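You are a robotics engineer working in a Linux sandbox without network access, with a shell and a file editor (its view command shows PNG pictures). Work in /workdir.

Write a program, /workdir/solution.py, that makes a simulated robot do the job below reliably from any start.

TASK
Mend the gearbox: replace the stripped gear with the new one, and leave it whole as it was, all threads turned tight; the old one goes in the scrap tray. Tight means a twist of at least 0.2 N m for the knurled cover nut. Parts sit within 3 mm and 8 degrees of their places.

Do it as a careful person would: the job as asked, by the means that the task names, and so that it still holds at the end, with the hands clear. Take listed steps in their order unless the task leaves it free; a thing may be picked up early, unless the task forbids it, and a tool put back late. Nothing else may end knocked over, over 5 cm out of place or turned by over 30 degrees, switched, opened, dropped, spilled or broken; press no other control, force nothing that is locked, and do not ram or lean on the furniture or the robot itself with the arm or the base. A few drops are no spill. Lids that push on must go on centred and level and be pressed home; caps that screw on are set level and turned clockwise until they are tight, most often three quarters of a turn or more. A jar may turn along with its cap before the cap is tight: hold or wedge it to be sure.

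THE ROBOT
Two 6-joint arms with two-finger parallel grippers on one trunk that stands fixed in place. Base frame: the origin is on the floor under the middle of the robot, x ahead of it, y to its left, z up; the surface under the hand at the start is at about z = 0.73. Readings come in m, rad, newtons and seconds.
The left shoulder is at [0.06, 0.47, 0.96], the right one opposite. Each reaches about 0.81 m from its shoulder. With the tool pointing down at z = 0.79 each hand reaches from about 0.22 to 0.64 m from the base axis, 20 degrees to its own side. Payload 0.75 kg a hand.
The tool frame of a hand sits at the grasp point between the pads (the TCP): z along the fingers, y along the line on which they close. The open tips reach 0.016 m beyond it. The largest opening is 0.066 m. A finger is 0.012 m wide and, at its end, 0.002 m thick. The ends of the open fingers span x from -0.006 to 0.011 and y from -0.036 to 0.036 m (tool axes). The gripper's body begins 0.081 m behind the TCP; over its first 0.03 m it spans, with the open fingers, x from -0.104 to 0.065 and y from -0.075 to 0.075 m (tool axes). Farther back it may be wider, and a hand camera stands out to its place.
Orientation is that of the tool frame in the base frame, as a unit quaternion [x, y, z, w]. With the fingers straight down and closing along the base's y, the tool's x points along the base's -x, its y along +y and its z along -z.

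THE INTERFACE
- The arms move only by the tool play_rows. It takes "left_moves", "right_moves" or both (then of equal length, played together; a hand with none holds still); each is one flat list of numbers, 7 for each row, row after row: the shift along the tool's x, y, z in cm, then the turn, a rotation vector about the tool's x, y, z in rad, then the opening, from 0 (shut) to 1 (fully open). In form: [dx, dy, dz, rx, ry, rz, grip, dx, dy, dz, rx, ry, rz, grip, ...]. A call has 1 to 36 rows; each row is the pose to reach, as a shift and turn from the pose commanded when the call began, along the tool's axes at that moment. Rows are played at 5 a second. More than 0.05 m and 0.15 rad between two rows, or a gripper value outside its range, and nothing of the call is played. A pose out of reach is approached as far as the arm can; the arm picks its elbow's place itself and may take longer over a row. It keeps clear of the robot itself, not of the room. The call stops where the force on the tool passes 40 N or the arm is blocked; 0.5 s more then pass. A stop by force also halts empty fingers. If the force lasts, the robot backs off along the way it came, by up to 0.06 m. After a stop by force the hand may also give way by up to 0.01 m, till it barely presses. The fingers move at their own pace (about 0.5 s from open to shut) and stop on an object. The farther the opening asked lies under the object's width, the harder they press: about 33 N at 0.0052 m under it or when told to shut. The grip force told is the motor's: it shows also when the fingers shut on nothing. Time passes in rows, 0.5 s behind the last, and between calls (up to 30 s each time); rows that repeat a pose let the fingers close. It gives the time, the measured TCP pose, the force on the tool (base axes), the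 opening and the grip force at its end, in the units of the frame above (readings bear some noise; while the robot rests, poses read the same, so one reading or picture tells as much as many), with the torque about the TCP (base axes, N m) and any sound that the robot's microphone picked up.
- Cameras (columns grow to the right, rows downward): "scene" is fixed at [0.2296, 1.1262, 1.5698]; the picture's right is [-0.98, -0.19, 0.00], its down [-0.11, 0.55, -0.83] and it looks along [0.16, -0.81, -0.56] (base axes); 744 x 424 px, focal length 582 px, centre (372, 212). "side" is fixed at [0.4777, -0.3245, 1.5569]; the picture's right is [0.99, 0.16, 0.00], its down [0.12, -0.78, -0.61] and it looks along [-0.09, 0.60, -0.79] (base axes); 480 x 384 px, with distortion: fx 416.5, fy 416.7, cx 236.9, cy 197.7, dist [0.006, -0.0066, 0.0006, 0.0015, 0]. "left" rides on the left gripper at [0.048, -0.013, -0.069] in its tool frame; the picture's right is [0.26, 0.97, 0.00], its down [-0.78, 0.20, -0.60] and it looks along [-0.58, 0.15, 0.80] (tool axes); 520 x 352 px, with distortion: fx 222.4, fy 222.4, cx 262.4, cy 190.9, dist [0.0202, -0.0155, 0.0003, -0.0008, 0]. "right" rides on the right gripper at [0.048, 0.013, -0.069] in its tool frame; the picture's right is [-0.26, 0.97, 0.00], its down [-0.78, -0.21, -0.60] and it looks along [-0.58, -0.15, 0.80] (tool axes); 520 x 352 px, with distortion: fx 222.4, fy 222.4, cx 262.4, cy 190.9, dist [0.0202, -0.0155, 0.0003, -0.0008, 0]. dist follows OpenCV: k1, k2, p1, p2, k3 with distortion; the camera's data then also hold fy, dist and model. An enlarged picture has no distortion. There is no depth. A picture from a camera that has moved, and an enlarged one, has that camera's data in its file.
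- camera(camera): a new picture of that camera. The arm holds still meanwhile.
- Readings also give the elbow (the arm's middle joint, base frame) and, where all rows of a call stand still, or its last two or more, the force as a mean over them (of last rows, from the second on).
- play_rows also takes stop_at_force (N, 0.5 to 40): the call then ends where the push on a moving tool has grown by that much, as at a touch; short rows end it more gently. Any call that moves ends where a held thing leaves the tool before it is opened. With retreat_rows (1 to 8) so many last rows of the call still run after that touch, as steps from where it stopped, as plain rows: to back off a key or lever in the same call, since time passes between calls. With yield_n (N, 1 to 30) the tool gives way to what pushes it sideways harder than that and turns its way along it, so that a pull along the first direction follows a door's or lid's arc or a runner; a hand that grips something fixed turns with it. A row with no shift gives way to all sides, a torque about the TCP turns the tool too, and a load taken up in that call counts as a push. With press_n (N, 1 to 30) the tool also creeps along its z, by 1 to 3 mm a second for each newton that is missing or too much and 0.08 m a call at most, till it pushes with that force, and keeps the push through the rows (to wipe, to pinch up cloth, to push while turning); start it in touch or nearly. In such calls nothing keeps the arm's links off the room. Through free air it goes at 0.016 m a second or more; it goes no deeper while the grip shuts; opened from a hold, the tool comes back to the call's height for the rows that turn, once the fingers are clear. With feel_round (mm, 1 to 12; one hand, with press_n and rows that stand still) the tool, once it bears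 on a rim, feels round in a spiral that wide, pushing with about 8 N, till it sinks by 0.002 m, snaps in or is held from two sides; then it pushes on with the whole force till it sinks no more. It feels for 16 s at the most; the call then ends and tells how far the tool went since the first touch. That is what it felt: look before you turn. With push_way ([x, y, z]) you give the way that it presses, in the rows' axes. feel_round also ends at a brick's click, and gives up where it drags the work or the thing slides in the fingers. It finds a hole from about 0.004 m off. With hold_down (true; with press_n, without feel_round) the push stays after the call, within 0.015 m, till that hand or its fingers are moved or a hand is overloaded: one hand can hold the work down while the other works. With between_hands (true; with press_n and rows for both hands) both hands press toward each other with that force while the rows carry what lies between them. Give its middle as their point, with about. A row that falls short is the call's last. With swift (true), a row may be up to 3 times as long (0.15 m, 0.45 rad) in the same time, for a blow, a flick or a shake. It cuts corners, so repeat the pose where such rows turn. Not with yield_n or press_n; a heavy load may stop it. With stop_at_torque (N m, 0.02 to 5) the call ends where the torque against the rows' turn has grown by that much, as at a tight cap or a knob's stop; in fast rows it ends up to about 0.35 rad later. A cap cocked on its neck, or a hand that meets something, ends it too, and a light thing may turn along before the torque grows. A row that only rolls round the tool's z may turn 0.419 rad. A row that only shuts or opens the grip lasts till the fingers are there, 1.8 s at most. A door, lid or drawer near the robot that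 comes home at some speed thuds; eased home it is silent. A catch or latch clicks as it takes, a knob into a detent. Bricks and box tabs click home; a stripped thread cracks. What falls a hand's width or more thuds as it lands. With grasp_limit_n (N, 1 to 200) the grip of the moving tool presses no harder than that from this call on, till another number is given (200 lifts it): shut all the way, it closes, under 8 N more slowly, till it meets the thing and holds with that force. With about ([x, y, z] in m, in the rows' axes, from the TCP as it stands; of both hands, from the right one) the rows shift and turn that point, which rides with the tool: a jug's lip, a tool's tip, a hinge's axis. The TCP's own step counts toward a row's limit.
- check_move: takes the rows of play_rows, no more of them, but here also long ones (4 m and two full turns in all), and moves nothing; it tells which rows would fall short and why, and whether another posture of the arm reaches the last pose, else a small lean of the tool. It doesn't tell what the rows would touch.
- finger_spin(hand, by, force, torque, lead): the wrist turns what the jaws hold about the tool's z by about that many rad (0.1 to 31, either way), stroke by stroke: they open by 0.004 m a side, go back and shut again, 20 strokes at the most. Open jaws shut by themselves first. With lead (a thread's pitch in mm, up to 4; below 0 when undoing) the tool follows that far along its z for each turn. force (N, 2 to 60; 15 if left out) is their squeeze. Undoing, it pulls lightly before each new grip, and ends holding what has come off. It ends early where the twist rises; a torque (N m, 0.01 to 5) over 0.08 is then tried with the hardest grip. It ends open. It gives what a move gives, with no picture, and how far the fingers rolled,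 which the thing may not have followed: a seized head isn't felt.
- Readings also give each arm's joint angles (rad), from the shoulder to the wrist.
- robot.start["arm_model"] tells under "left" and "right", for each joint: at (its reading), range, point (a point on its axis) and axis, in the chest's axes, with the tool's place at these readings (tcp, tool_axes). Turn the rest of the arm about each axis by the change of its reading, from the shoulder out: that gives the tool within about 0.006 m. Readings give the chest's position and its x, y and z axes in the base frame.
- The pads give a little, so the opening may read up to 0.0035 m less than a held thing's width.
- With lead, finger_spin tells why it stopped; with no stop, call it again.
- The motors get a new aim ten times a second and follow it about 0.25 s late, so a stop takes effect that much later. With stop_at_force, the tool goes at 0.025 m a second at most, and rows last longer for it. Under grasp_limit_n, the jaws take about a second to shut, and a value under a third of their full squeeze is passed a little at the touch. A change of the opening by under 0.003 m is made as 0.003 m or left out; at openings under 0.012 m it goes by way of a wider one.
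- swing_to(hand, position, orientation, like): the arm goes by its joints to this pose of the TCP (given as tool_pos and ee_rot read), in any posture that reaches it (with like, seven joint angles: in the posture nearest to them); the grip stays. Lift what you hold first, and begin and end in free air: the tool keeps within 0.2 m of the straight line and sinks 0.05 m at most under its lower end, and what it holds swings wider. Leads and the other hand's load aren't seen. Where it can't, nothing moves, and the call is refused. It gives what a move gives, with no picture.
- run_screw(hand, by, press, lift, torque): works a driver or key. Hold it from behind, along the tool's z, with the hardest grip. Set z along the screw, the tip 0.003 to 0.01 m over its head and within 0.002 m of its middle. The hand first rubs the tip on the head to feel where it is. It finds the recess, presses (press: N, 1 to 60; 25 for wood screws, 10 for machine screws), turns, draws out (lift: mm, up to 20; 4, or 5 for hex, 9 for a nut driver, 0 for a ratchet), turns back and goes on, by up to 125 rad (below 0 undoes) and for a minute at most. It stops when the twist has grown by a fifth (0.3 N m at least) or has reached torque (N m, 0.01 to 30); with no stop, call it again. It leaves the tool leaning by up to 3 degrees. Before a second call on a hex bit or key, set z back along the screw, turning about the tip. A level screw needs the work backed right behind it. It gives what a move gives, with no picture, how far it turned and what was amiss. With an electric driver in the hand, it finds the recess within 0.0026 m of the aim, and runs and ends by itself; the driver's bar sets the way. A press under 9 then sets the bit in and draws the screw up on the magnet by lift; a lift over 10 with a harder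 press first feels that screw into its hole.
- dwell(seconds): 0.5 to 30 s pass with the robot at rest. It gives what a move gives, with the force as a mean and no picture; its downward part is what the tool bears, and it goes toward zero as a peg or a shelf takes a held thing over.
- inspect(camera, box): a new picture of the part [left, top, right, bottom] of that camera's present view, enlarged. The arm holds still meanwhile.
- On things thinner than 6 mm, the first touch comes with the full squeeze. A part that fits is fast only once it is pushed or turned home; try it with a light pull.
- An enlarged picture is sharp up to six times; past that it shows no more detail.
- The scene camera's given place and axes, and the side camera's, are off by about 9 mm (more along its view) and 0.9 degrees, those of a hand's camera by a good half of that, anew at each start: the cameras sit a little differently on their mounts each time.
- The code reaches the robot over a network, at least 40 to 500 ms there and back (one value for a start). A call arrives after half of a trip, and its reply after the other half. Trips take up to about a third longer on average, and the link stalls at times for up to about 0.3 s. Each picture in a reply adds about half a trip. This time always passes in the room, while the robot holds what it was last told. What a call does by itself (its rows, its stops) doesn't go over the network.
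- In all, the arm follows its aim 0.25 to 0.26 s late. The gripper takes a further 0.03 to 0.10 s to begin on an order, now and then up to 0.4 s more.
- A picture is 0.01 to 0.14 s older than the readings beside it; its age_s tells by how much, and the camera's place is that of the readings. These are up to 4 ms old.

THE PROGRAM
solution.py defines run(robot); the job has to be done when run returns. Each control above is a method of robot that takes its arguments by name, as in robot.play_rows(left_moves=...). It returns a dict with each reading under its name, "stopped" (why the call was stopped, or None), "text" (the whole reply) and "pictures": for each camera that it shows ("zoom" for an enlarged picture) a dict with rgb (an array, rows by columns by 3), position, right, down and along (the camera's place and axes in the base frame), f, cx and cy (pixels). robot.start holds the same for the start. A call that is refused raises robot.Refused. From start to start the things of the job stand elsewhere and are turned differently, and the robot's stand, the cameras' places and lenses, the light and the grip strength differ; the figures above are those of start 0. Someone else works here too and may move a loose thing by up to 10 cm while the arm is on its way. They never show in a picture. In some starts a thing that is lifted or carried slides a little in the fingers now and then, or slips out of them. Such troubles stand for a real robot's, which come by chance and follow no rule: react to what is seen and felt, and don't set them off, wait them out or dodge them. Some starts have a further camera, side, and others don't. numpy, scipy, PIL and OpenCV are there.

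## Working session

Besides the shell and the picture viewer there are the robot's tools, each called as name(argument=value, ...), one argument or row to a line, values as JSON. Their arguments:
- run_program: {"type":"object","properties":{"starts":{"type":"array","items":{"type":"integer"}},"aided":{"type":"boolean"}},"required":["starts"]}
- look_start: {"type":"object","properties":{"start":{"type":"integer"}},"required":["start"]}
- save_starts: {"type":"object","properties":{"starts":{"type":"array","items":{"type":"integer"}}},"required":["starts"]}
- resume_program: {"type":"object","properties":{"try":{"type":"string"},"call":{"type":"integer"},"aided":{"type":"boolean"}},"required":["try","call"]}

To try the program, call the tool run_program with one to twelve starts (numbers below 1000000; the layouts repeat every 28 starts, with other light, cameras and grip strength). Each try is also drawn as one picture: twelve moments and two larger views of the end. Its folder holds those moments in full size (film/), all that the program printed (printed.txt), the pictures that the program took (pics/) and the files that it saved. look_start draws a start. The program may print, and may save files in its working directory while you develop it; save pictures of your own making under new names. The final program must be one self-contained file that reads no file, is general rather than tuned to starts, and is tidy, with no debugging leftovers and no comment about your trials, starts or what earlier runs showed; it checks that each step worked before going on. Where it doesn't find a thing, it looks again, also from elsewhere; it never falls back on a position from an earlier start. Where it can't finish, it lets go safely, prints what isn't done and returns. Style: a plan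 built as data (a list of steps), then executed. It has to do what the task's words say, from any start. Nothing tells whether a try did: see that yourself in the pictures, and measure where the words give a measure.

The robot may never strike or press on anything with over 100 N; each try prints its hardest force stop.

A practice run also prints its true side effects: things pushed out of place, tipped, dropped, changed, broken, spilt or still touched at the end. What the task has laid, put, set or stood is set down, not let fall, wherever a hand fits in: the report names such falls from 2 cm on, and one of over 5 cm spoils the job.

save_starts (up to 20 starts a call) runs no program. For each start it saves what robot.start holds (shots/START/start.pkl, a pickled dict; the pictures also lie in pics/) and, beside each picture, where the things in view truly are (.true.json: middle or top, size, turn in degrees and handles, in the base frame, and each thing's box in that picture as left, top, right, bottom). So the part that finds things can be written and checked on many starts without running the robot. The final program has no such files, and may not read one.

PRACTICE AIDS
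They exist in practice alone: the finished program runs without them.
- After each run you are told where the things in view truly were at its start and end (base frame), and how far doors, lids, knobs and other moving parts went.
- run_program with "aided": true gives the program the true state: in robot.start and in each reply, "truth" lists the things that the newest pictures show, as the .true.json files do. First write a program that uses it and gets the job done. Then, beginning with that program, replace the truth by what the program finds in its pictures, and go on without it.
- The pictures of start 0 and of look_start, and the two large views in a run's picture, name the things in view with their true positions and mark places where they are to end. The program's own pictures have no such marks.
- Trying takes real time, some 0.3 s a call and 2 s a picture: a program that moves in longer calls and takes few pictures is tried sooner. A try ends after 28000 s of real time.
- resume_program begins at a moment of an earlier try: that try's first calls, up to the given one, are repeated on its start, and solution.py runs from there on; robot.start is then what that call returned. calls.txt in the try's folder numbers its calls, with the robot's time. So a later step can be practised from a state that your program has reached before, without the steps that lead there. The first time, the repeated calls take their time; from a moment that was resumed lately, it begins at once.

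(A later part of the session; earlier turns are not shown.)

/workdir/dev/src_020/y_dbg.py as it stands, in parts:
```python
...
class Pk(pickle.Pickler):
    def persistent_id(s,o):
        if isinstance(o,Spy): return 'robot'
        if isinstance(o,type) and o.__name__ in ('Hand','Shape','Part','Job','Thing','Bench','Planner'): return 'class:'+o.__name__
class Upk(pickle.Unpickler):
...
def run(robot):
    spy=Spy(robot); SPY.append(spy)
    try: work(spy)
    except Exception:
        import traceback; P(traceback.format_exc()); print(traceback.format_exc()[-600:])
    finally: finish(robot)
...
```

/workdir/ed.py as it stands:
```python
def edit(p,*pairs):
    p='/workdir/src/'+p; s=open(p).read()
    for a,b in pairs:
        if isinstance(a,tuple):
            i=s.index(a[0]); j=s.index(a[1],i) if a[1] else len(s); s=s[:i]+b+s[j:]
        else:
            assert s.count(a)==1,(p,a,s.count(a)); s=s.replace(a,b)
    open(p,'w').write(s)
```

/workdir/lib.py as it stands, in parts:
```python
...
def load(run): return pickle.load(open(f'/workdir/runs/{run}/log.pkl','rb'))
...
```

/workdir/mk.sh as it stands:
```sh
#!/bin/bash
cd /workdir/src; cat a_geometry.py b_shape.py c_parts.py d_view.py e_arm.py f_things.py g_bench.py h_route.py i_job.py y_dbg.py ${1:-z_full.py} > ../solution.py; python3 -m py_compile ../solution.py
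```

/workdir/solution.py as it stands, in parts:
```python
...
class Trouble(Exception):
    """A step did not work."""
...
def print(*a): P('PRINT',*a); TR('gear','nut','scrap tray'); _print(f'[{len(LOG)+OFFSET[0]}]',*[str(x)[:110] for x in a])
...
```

run_program(
  starts=[63,65,66,67,68,70,71,73,74,76,77,78],
  aided=true,
)

```text
start 63: the program ran to its end; ended at 0 s after 0 calls; force stops 0; side effects: none; picture: runs/021_start63/film.png
truly, at the start (base frame, m): gearbox housing middle [0.411, 0.13, 0.783], turned -114.0 degrees; gear cover middle [0.411, 0.13, 0.81], turned -114.0 degrees; motor pinion middle [0.426, 0.163, 0.792], turned -114.0 degrees; new gear middle [0.487, -0.018, 0.755], turned -66.0 degrees; output gear middle [0.396, 0.097, 0.792], turned -114.0 degrees; knurled cover nut middle [0.411, 0.13, 0.821], turned -114.0 degrees; stripped gear middle [0.411, 0.13, 0.792], turned -114.0 degrees; scrap top [0.475, -0.131, 0.746], turned -93.0 degrees; scrap tray middle [0.475, -0.131, 0.753], turned -93.0 degrees; grey project board middle [0.478, 0.119, 0.736], turned -93.0 degrees; servo horn pack middle [0.52, 0.62, 0.738], turned -12.0 degrees
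truly, at the end (base frame, m): gearbox housing middle [0.411, 0.13, 0.783], turned -114.0 degrees; gear cover middle [0.411, 0.13, 0.81], turned -114.0 degrees; motor pinion middle [0.426, 0.163, 0.792], turned -114.0 degrees; new gear middle [0.487, -0.018, 0.755], turned -66.0 degrees; output gear middle [0.396, 0.097, 0.792], turned -114.0 degrees; knurled cover nut middle [0.411, 0.13, 0.821], turned -114.0 degrees; stripped gear middle [0.411, 0.13, 0.792], turned -114.0 degrees; scrap top [0.475, -0.131, 0.746], turned -93.0 degrees; scrap tray middle [0.475, -0.131, 0.753], turned -93.0 degrees; grey project board middle [0.478, 0.119, 0.736], turned -93.0 degrees; servo horn pack middle [0.52, 0.62, 0.738], turned -12.0 degrees
[0] line 1559, in execute
    STEP(job, k, what)
    ~~~~^^^^^^^^^^^^^^
  File "solution.py", line 1634, in STEP

start 65: the program ran to its end; ended at 0 s after 0 calls; force stops 0; side effects: none; picture: runs/021_start65/film.png
truly, at the start (base frame, m): gearbox housing middle [0.382, 0.111, 0.783], turned -44.0 degrees; gear cover middle [0.382, 0.111, 0.81], turned -44.0 degrees; motor pinion middle [0.356, 0.136, 0.792], turned -44.0 degrees; new gear middle [0.365, -0.045, 0.755], turned 47.0 degrees; output gear middle [0.408, 0.086, 0.792], turned -44.0 degrees; knurled cover nut middle [0.382, 0.111, 0.821], turned -44.0 degrees; stripped gear middle [0.382, 0.111, 0.792], turned -44.0 degrees; scrap top [0.431, -0.168, 0.746], turned -90.0 degrees; grey project board middle [0.423, 0.082, 0.736], turned -90.0 degrees; scrap tray middle [0.431, -0.168, 0.753], turned -90.0 degrees; servo horn pack middle [0.47, 0.57, 0.738], turned -12.0 degrees
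truly, at the end (base frame, m): gearbox housing middle [0.382, 0.111, 0.783], turned -44.0 degrees; gear cover middle [0.382, 0.111, 0.81], turned -44.0 degrees; motor pinion middle [0.356, 0.136, 0.792], turned -44.0 degrees; new gear middle [0.365, -0.045, 0.755], turned 47.0 degrees; output gear middle [0.408, 0.086, 0.792], turned -44.0 degrees; knurled cover nut middle [0.382, 0.111, 0.821], turned -44.0 degrees; stripped gear middle [0.382, 0.111, 0.792], turned -44.0 degrees; scrap top [0.431, -0.168, 0.746], turned -90.0 degrees; grey project board middle [0.423, 0.082, 0.736], turned -90.0 degrees; scrap tray middle [0.431, -0.168, 0.753], turned -90.0 degrees; servo horn pack middle [0.47, 0.57, 0.738], turned -12.0 degrees
[0] line 1559, in execute
    STEP(job, k, what)
    ~~~~^^^^^^^^^^^^^^
  File "solution.py", line 1634, in STEP

start 66: the program ran to its end; ended at 0 s after 0 calls; force stops 0; side effects: none; picture: runs/021_start66/film.png
truly, at the start (base frame, m): gearbox housing middle [0.41, 0.145, 0.783], turned -133.0 degrees; gear cover middle [0.41, 0.145, 0.81], turned -133.0 degrees; motor pinion middle [0.435, 0.171, 0.792], turned -133.0 degrees; new gear middle [0.312, -0.027, 0.755], turned 74.0 degrees; output gear middle [0.386, 0.118, 0.792], turned -133.0 degrees; knurled cover nut middle [0.41, 0.145, 0.821], turned -133.0 degrees; stripped gear middle [0.41, 0.145, 0.792], turned -133.0 degrees; scrap top [0.321, -0.122, 0.746], turned -93.0 degrees; scrap tray middle [0.321, -0.122, 0.753], turned -93.0 degrees; grey project board middle [0.345, 0.092, 0.736], turned -93.0 degrees; gearbox leaflet middle [0.684, 0.161, 0.863], turned -99.0 degrees
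truly, at the end (base frame, m): gearbox housing middle [0.41, 0.145, 0.783], turned -133.0 degrees; gear cover middle [0.41, 0.145, 0.81], turned -133.0 degrees; motor pinion middle [0.435, 0.171, 0.792], turned -133.0 degrees; new gear middle [0.312, -0.027, 0.755], turned 74.0 degrees; output gear middle [0.386, 0.118, 0.792], turned -133.0 degrees; knurled cover nut middle [0.41, 0.145, 0.821], turned -133.0 degrees; stripped gear middle [0.41, 0.145, 0.792], turned -133.0 degrees; scrap top [0.321, -0.122, 0.746], turned -93.0 degrees; scrap tray middle [0.321, -0.122, 0.753], turned -93.0 degrees; grey project board middle [0.345, 0.092, 0.736], turned -93.0 degrees; gearbox leaflet middle [0.684, 0.161, 0.863], turned -99.0 degrees
[0] line 1559, in execute
    STEP(job, k, what)
    ~~~~^^^^^^^^^^^^^^
  File "solution.py", line 1634, in STEP

start 67: the program ran to its end; ended at 0 s after 0 calls; force stops 0; side effects: none; picture: runs/021_start67/film.png
truly, at the start (base frame, m): gearbox housing middle [0.353, 0.141, 0.783], turned -133.0 degrees; gear cover middle [0.353, 0.141, 0.81], turned -133.0 degrees; motor pinion middle [0.377, 0.168, 0.792], turned -133.0 degrees; new gear middle [0.35, 0.012, 0.755], turned -140.0 degrees; output gear middle [0.329, 0.115, 0.792], turned -133.0 degrees; knurled cover nut middle [0.353, 0.141, 0.821], turned -133.0 degrees; stripped gear middle [0.353, 0.141, 0.792], turned -133.0 degrees; scrap top [0.332, -0.15, 0.746], turned -89.0 degrees; scrap tray middle [0.332, -0.15, 0.753], turned -89.0 degrees; grey project board middle [0.317, 0.1, 0.736], turned -89.0 degrees; gearbox leaflet middle [0.639, 0.128, 0.863], turned -93.0 degrees; servo horn pack middle [0.37, 0.57, 0.738], turned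 -12.0 degrees
truly, at the end (base frame, m): gearbox housing middle [0.353, 0.141, 0.783], turned -133.0 degrees; gear cover middle [0.353, 0.141, 0.81], turned -133.0 degrees; motor pinion middle [0.377, 0.168, 0.792], turned -133.0 degrees; new gear middle [0.35, 0.012, 0.755], turned -140.0 degrees; output gear middle [0.329, 0.115, 0.792], turned -133.0 degrees; knurled cover nut middle [0.353, 0.141, 0.821], turned -133.0 degrees; stripped gear middle [0.353, 0.141, 0.792], turned -133.0 degrees; scrap top [0.332, -0.15, 0.746], turned -89.0 degrees; scrap tray middle [0.332, -0.15, 0.753], turned -89.0 degrees; grey project board middle [0.317, 0.1, 0.736], turned -89.0 degrees; gearbox leaflet middle [0.639, 0.128, 0.863], turned -93.0 degrees; servo horn pack middle [0.37, 0.57, 0.738], turned -12.0 degrees
[0] line 1559, in execute
    STEP(job, k, what)
    ~~~~^^^^^^^^^^^^^^
  File "solution.py", line 1634, in STEP

start 68: the program ran to its end; ended at 0 s after 0 calls; force stops 0; side effects: none; picture: runs/021_start68/film.png
truly, at the start (base frame, m): gearbox housing middle [0.329, 0.242, 0.783], turned -86.0 degrees; gear cover middle [0.329, 0.242, 0.81], turned -86.0 degrees; motor pinion middle [0.327, 0.278, 0.792], turned -86.0 degrees; new gear middle [0.322, 0.055, 0.755], turned -55.0 degrees; output gear middle [0.332, 0.206, 0.792], turned -86.0 degrees; knurled cover nut middle [0.329, 0.242, 0.821], turned -86.0 degrees; stripped gear middle [0.329, 0.242, 0.792], turned -86.0 degrees; scrap top [0.355, -0.079, 0.746], turned -90.0 degrees; scrap tray middle [0.355, -0.079, 0.753], turned -90.0 degrees; grey project board middle [0.343, 0.171, 0.736], turned -90.0 degrees; gearbox leaflet middle [0.641, 0.074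, 0.863], turned -93.0 degrees; servo horn pack middle [0.37, 0.62, 0.738], turned -12.0 degrees
truly, at the end (base frame, m): gearbox housing middle [0.329, 0.242, 0.783], turned -86.0 degrees; gear cover middle [0.329, 0.242, 0.81], turned -86.0 degrees; motor pinion middle [0.327, 0.278, 0.792], turned -86.0 degrees; new gear middle [0.322, 0.055, 0.755], turned -55.0 degrees; output gear middle [0.332, 0.206, 0.792], turned -86.0 degrees; knurled cover nut middle [0.329, 0.242, 0.821], turned -86.0 degrees; stripped gear middle [0.329, 0.242, 0.792], turned -86.0 degrees; scrap top [0.355, -0.079, 0.746], turned -90.0 degrees; scrap tray middle [0.355, -0.079, 0.753], turned -90.0 degrees; grey project board middle [0.343, 0.171, 0.736], turned -90.0 degrees; gearbox leaflet middle [0.641, 0.074, 0.863], turned -93.0 degrees; servo horn pack middle [0.37, 0.62, 0.738], turned -12.0 degrees
[0] line 1559, in execute
    STEP(job, k, what)
    ~~~~^^^^^^^^^^^^^^
  File "solution.py", line 1634, in STEP

start 70: the program ran to its end; ended at 0 s after 0 calls; force stops 0; side effects: none; picture: runs/021_start70/film.png
truly, at the start (base frame, m): gearbox housing middle [0.34, 0.108, 0.783], turned -65.0 degrees; gear cover middle [0.34, 0.108, 0.81], turned -65.0 degrees; motor pinion middle [0.325, 0.141, 0.792], turned -65.0 degrees; new gear middle [0.456, 0.108, 0.755], turned 137.0 degrees; output gear middle [0.355, 0.076, 0.792], turned -65.0 degrees; knurled cover nut middle [0.34, 0.108, 0.821], turned -65.0 degrees; stripped gear middle [0.34, 0.108, 0.792], turned -65.0 degrees; scrap top [0.364, -0.131, 0.746], turned -101.0 degrees; scrap tray middle [0.364, -0.131, 0.753], turned -101.0 degrees; grey project board middle [0.401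, 0.11, 0.736], turned -90.0 degrees
truly, at the end (base frame, m): gearbox housing middle [0.34, 0.108, 0.783], turned -65.0 degrees; gear cover middle [0.34, 0.108, 0.81], turned -65.0 degrees; motor pinion middle [0.325, 0.141, 0.792], turned -65.0 degrees; new gear middle [0.456, 0.108, 0.755], turned 137.0 degrees; output gear middle [0.355, 0.076, 0.792], turned -65.0 degrees; knurled cover nut middle [0.34, 0.108, 0.821], turned -65.0 degrees; stripped gear middle [0.34, 0.108, 0.792], turned -65.0 degrees; scrap top [0.364, -0.131, 0.746], turned -101.0 degrees; scrap tray middle [0.364, -0.131, 0.753], turned -101.0 degrees; grey project board middle [0.401, 0.11, 0.736], turned -90.0 degrees
[0] line 1559, in execute
    STEP(job, k, what)
    ~~~~^^^^^^^^^^^^^^
  File "solution.py", line 1634, in STEP

start 71: the program ran to its end; ended at 0 s after 0 calls; force stops 0; side effects: none; picture: runs/021_start71/film.png
truly, at the start (base frame, m): gearbox housing middle [0.418, 0.322, 0.783], turned -38.0 degrees; gear cover middle [0.418, 0.322, 0.81], turned -38.0 degrees; motor pinion middle [0.389, 0.344, 0.792], turned -38.0 degrees; new gear middle [0.472, 0.061, 0.755], turned 117.0 degrees; output gear middle [0.446, 0.3, 0.792], turned -38.0 degrees; knurled cover nut middle [0.418, 0.322, 0.821], turned -38.0 degrees; stripped gear middle [0.418, 0.322, 0.792], turned -38.0 degrees; scrap top [0.447, -0.044, 0.746], turned -88.0 degrees; red plug middle [0.584, -0.56, 0.735], turned 90.0 degrees; yellow plug middle [0.576, -0.616, 0.735], turned 90.0 degrees; blue plug middle [0.567, -0.672, 0.735], turned 90.0 degrees; servo horn pack middle [0.47, 0.62, 0.738], turned -12.0 degrees; grey project board middle [0.428, 0.205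, 0.736], turned -88.0 degrees
truly, at the end (base frame, m): gearbox housing middle [0.418, 0.322, 0.783], turned -38.0 degrees; gear cover middle [0.418, 0.322, 0.81], turned -38.0 degrees; motor pinion middle [0.389, 0.344, 0.792], turned -38.0 degrees; new gear middle [0.472, 0.061, 0.755], turned 117.0 degrees; output gear middle [0.446, 0.3, 0.792], turned -38.0 degrees; knurled cover nut middle [0.418, 0.322, 0.821], turned -38.0 degrees; stripped gear middle [0.418, 0.322, 0.792], turned -38.0 degrees; scrap top [0.447, -0.044, 0.746], turned -88.0 degrees; red plug middle [0.584, -0.56, 0.735], turned 90.0 degrees; yellow plug middle [0.576, -0.616, 0.735], turned 90.0 degrees; blue plug middle [0.567, -0.672, 0.735], turned 90.0 degrees; servo horn pack middle [0.47, 0.62, 0.738], turned -12.0 degrees; grey project board middle [0.428, 0.205, 0.736], turned -88.0 degrees
[0] line 1559, in execute
    STEP(job, k, what)
    ~~~~^^^^^^^^^^^^^^
  File "solution.py", line 1634, in STEP

start 73: the program ran to its end; ended at 0 s after 0 calls; force stops 0; side effects: none; picture: runs/021_start73/film.png
truly, at the start (base frame, m): gearbox housing middle [0.449, 0.092, 0.783], turned -121.0 degrees; gear cover middle [0.449, 0.092, 0.81], turned -121.0 degrees; motor pinion middle [0.467, 0.123, 0.792], turned -121.0 degrees; new gear middle [0.354, -0.044, 0.755], turned -86.0 degrees; output gear middle [0.43, 0.061, 0.792], turned -121.0 degrees; knurled cover nut middle [0.449, 0.092, 0.821], turned -121.0 degrees; stripped gear middle [0.449, 0.092, 0.792], turned -121.0 degrees; scrap top [0.416, -0.145, 0.746], turned -86.0 degrees; scrap tray middle [0.416, -0.145, 0.753], turned -86.0 degrees; grey project board middle [0.388,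 0.104, 0.736], turned -86.0 degrees; servo horn pack middle [0.42, 0.52, 0.738], turned -12.0 degrees; gearbox leaflet middle [0.744, -0.041, 0.863], turned -103.0 degrees
truly, at the end (base frame, m): gearbox housing middle [0.449, 0.092, 0.783], turned -121.0 degrees; gear cover middle [0.449, 0.092, 0.81], turned -121.0 degrees; motor pinion middle [0.467, 0.123, 0.792], turned -121.0 degrees; new gear middle [0.354, -0.044, 0.755], turned -86.0 degrees; output gear middle [0.43, 0.061, 0.792], turned -121.0 degrees; knurled cover nut middle [0.449, 0.092, 0.821], turned -121.0 degrees; stripped gear middle [0.449, 0.092, 0.792], turned -121.0 degrees; scrap top [0.416, -0.145, 0.746], turned -86.0 degrees; scrap tray middle [0.416, -0.145, 0.753], turned -86.0 degrees; grey project board middle [0.388, 0.104, 0.736], turned -86.0 degrees; servo horn pack middle [0.42, 0.52, 0.738], turned -12.0 degrees; gearbox leaflet middle [0.744, -0.041, 0.863], turned -103.0 degrees
[0] line 1559, in execute
    STEP(job, k, what)
    ~~~~^^^^^^^^^^^^^^
  File "solution.py", line 1634, in STEP

start 74: the program ran to its end; ended at 0 s after 0 calls; force stops 0; side effects: none; picture: runs/021_start74/film.png
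truly, at the start (base frame, m): gearbox housing middle [0.421, 0.267, 0.783], turned -128.0 degrees; gear cover middle [0.421, 0.267, 0.81], turned -128.0 degrees; motor pinion middle [0.443, 0.295, 0.792], turned -128.0 degrees; new gear middle [0.449, 0.059, 0.755], turned 15.0 degrees; output gear middle [0.398, 0.239, 0.792], turned -128.0 degrees; knurled cover nut middle [0.421, 0.267, 0.821], turned -128.0 degrees; stripped gear middle [0.421, 0.267, 0.792], turned -128.0 degrees; scrap top [0.354, 0.038, 0.746], turned -3.0 degrees; scrap tray middle [0.354, 0.038, 0.753], turned -3.0 degrees; grey project board middle [0.385, 0.164, 0.736], turned -92.0 degrees; servo horn pack middle [0.42, 0.62, 0.738], turned -12.0 degrees; boxed gyro board middle [0.5, 0.685, 0.738], turned -96.0 degrees; brown mailer right inner wall middle [0.347, 0.716, 0.731], turned to 0.0 degrees (shut 90.0, open 0.0); brown mailer right wall top middle [0.347, 0.75, 0.731], turned to 0.0 degrees (shut 90.0, open 0.0); brown mailer right outer wall middle [0.347, 0.785, 0.731], turned to -0.0 degrees (shut 90.0, open 0.0)
truly, at the end (base frame, m): gearbox housing middle [0.421, 0.267, 0.783], turned -128.0 degrees; gear cover middle [0.421, 0.267, 0.81], turned -128.0 degrees; motor pinion middle [0.443, 0.295, 0.792], turned -128.0 degrees; new gear middle [0.449, 0.059, 0.755], turned 15.0 degrees; output gear middle [0.398, 0.239, 0.792], turned -128.0 degrees; knurled cover nut middle [0.421, 0.267, 0.821], turned -128.0 degrees; stripped gear middle [0.421, 0.267, 0.792], turned -128.0 degrees; scrap top [0.354, 0.038, 0.746], turned -3.0 degrees; scrap tray middle [0.354, 0.038, 0.753], turned -3.0 degrees; grey project board middle [0.385, 0.164, 0.736], turned -92.0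 degrees; servo horn pack middle [0.42, 0.62, 0.738], turned -12.0 degrees; boxed gyro board middle [0.5, 0.685, 0.738], turned -96.0 degrees; brown mailer right inner wall middle [0.347, 0.716, 0.731], turned to 0.0 degrees (shut 90.0, open 0.0); brown mailer right wall top middle [0.347, 0.75, 0.731], turned to 0.0 degrees (shut 90.0, open 0.0); brown mailer right outer wall middle [0.347, 0.785, 0.731], turned to -0.0 degrees (shut 90.0, open 0.0)
truly, parts that move: brown mailer right inner wall turns from 90 (shut) to 0 (open) degrees: 0 at the start, 0 to 0 on the way, 0 at the end; brown mailer right wall top turns from 90 (shut) to 0 (open) degrees: 0 at the start, 0 to 0 on the way, 0 at the end; brown mailer right outer wall turns from 90 (shut) to 0 (open) degrees: -0 at the start, -0 to -0 on the way, -0 at the end
[0] line 1559, in execute
    STEP(job, k, what)
    ~~~~^^^^^^^^^^^^^^
  File "solution.py", line 1634, in STEP

start 76: the program ran to its end; ended at 0 s after 0 calls; force stops 0; side effects: none; picture: runs/021_start76/film.png
truly, at the start (base frame, m): gearbox housing middle [0.351, 0.11, 0.783], turned -130.0 degrees; gear cover middle [0.351, 0.11, 0.81], turned -130.0 degrees; motor pinion middle [0.374, 0.138, 0.792], turned -130.0 degrees; new gear middle [0.407, -0.018, 0.755], turned 77.0 degrees; output gear middle [0.328, 0.083, 0.792], turned -130.0 degrees; knurled cover nut middle [0.351, 0.11, 0.821], turned -130.0 degrees; stripped gear middle [0.351, 0.11, 0.792], turned -130.0 degrees; scrap top [0.441, -0.127, 0.746], turned -91.0 degrees; scrap tray middle [0.441, -0.127, 0.753], turned -91.0 degrees; grey project board middle [0.388, 0.023, 0.736], turned -90.0 degrees; gearbox leaflet middle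 [0.728, 0.03, 0.863], turned -92.0 degrees; servo horn pack middle [0.42, 0.52, 0.738], turned -12.0 degrees
truly, at the end (base frame, m): gearbox housing middle [0.351, 0.11, 0.783], turned -130.0 degrees; gear cover middle [0.351, 0.11, 0.81], turned -130.0 degrees; motor pinion middle [0.374, 0.138, 0.792], turned -130.0 degrees; new gear middle [0.407, -0.018, 0.755], turned 77.0 degrees; output gear middle [0.328, 0.083, 0.792], turned -130.0 degrees; knurled cover nut middle [0.351, 0.11, 0.821], turned -130.0 degrees; stripped gear middle [0.351, 0.11, 0.792], turned -130.0 degrees; scrap top [0.441, -0.127, 0.746], turned -91.0 degrees; scrap tray middle [0.441, -0.127, 0.753], turned -91.0 degrees; grey project board middle [0.388, 0.023, 0.736], turned -90.0 degrees; gearbox leaflet middle [0.728, 0.03, 0.863], turned -92.0 degrees; servo horn pack middle [0.42, 0.52, 0.738], turned -12.0 degrees
[0] line 1559, in execute
    STEP(job, k, what)
    ~~~~^^^^^^^^^^^^^^
  File "solution.py", line 1634, in STEP

start 77: the program ran to its end; ended at 0 s after 0 calls; force stops 0; side effects: none; picture: runs/021_start77/film.png
truly, at the start (base frame, m): gearbox housing middle [0.368, 0.136, 0.783], turned -98.0 degrees; gear cover middle [0.368, 0.136, 0.81], turned -98.0 degrees; motor pinion middle [0.373, 0.172, 0.792], turned -98.0 degrees; new gear middle [0.356, -0.063, 0.755], turned 133.0 degrees; output gear middle [0.362, 0.1, 0.792], turned -98.0 degrees; knurled cover nut middle [0.368, 0.136, 0.821], turned -98.0 degrees; stripped gear middle [0.368, 0.136, 0.792], turned -98.0 degrees; scrap top [0.378, -0.243, 0.746], turned -91.0 degrees; grey project board middle [0.371, 0.007, 0.736], turned -91.0 degrees; scrap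 tray middle [0.378, -0.243, 0.753], turned -91.0 degrees
truly, at the end (base frame, m): gearbox housing middle [0.368, 0.136, 0.783], turned -98.0 degrees; gear cover middle [0.368, 0.136, 0.81], turned -98.0 degrees; motor pinion middle [0.373, 0.172, 0.792], turned -98.0 degrees; new gear middle [0.356, -0.063, 0.755], turned 133.0 degrees; output gear middle [0.362, 0.1, 0.792], turned -98.0 degrees; knurled cover nut middle [0.368, 0.136, 0.821], turned -98.0 degrees; stripped gear middle [0.368, 0.136, 0.792], turned -98.0 degrees; scrap top [0.378, -0.243, 0.746], turned -91.0 degrees; grey project board middle [0.371, 0.007, 0.736], turned -91.0 degrees; scrap tray middle [0.378, -0.243, 0.753], turned -91.0 degrees
[0] line 1559, in execute
    STEP(job, k, what)
    ~~~~^^^^^^^^^^^^^^
  File "solution.py", line 1634, in STEP

start 78: the program ran to its end; ended at 0 s after 0 calls; force stops 0; side effects: none; picture: runs/021_start78/film.png
truly, at the start (base frame, m): gearbox housing middle [0.402, 0.206, 0.783], turned -89.0 degrees; gear cover middle [0.402, 0.206, 0.81], turned -89.0 degrees; motor pinion middle [0.401, 0.242, 0.792], turned -89.0 degrees; new gear middle [0.382, 0.05, 0.755], turned 79.0 degrees; output gear middle [0.403, 0.17, 0.792], turned -89.0 degrees; knurled cover nut middle [0.402, 0.206, 0.821], turned -89.0 degrees; stripped gear middle [0.402, 0.206, 0.792], turned -89.0 degrees; scrap top [0.33, -0.125, 0.746], turned -92.0 degrees; scrap tray middle [0.33, -0.125, 0.753], turned -92.0 degrees; grey project board middle [0.327, 0.125, 0.736], turned -92.0 degrees; servo horn pack middle [0.37, 0.62, 0.738], turned -12.0 degrees; boxed gyro board middle [0.45, 0.685, 0.738], turned -96.0 degrees;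 gearbox leaflet middle [0.676, 0.183, 0.863], turned -81.0 degrees; brown mailer right inner wall middle [0.297, 0.716, 0.731], turned to 0.0 degrees (shut 90.0, open 0.0); brown mailer right wall top middle [0.297, 0.75, 0.731], turned to 0.0 degrees (shut 90.0, open 0.0)
truly, at the end (base frame, m): gearbox housing middle [0.402, 0.206, 0.783], turned -89.0 degrees; gear cover middle [0.402, 0.206, 0.81], turned -89.0 degrees; motor pinion middle [0.401, 0.242, 0.792], turned -89.0 degrees; new gear middle [0.382, 0.05, 0.755], turned 79.0 degrees; output gear middle [0.403, 0.17, 0.792], turned -89.0 degrees; knurled cover nut middle [0.402, 0.206, 0.821], turned -89.0 degrees; stripped gear middle [0.402, 0.206, 0.792], turned -89.0 degrees; scrap top [0.33, -0.125, 0.746], turned -92.0 degrees; scrap tray middle [0.33, -0.125, 0.753], turned -92.0 degrees; grey project board middle [0.327, 0.125, 0.736], turned -92.0 degrees; servo horn pack middle [0.37, 0.62, 0.738], turned -12.0 degrees; boxed gyro board middle [0.45, 0.685, 0.738], turned -96.0 degrees; gearbox leaflet middle [0.676, 0.183, 0.863], turned -81.0 degrees; brown mailer right inner wall middle [0.297, 0.716, 0.731], turned to 0.0 degrees (shut 90.0, open 0.0); brown mailer right wall top middle [0.297, 0.75, 0.731], turned to 0.0 degrees (shut 90.0, open 0.0)
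truly, parts that move: brown mailer right inner wall turns from 90 (shut) to 0 (open) degrees: 0 at the start, 0 to 0 on the way, 0 at the end; brown mailer right wall top turns from 90 (shut) to 0 (open) degrees: 0 at the start, 0 to 0 on the way, 0 at the end
[0] line 1559, in execute
    STEP(job, k, what)
    ~~~~^^^^^^^^^^^^^^
  File "solution.py", line 1634, in STEP
```

```bash
cd /workdir && python3 - <<'E'
from ed import edit
edit('y_dbg.py',("o.__name__ in ('Hand','Shape','Part','Job','Thing','Bench','Planner')","globals().get(o.__name__) is o and o.__module__==Trouble.__module__"))
E
cat > smoke.py <<'E'
# replays the replies of an old run into solution.py (module not importable, as on the robot) to catch crashes early
import pickle,sys,os,cv2,numpy as np
d=pickle.load(open('/workdir/runs/020_start28/log.pkl','rb'))
class Done(BaseException): pass
class R:
    class Refused(Exception): pass
    start=d['start']; k=0
    def __getattr__(s,name):
        def call(**kw):
            if R.k>=4: raise Done
            n,_,o,_=d['log'][R.k]; R.k+=1; o=dict(o)
            if o.get('pictures'): o['pictures']={k:{**p,'rgb':cv2.imdecode(p['rgb'],1)} for k,p in o['pictures'].items()}
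            return o
        return call
os.makedirs('/tmp/smoke',exist_ok=True); os.chdir('/tmp/smoke')
import types; m=types.ModuleType('sol'); sys.modules['sol']=m; exec(compile(open('/workdir/solution.py').read(),'solution.py','exec'),m.__dict__); del sys.modules['sol']
try: m.run(R())
except Done: print('smoke ok')
E
./mk.sh; python3 smoke.py; rm -rf runs/021_*
```

```text
smoke ok
```

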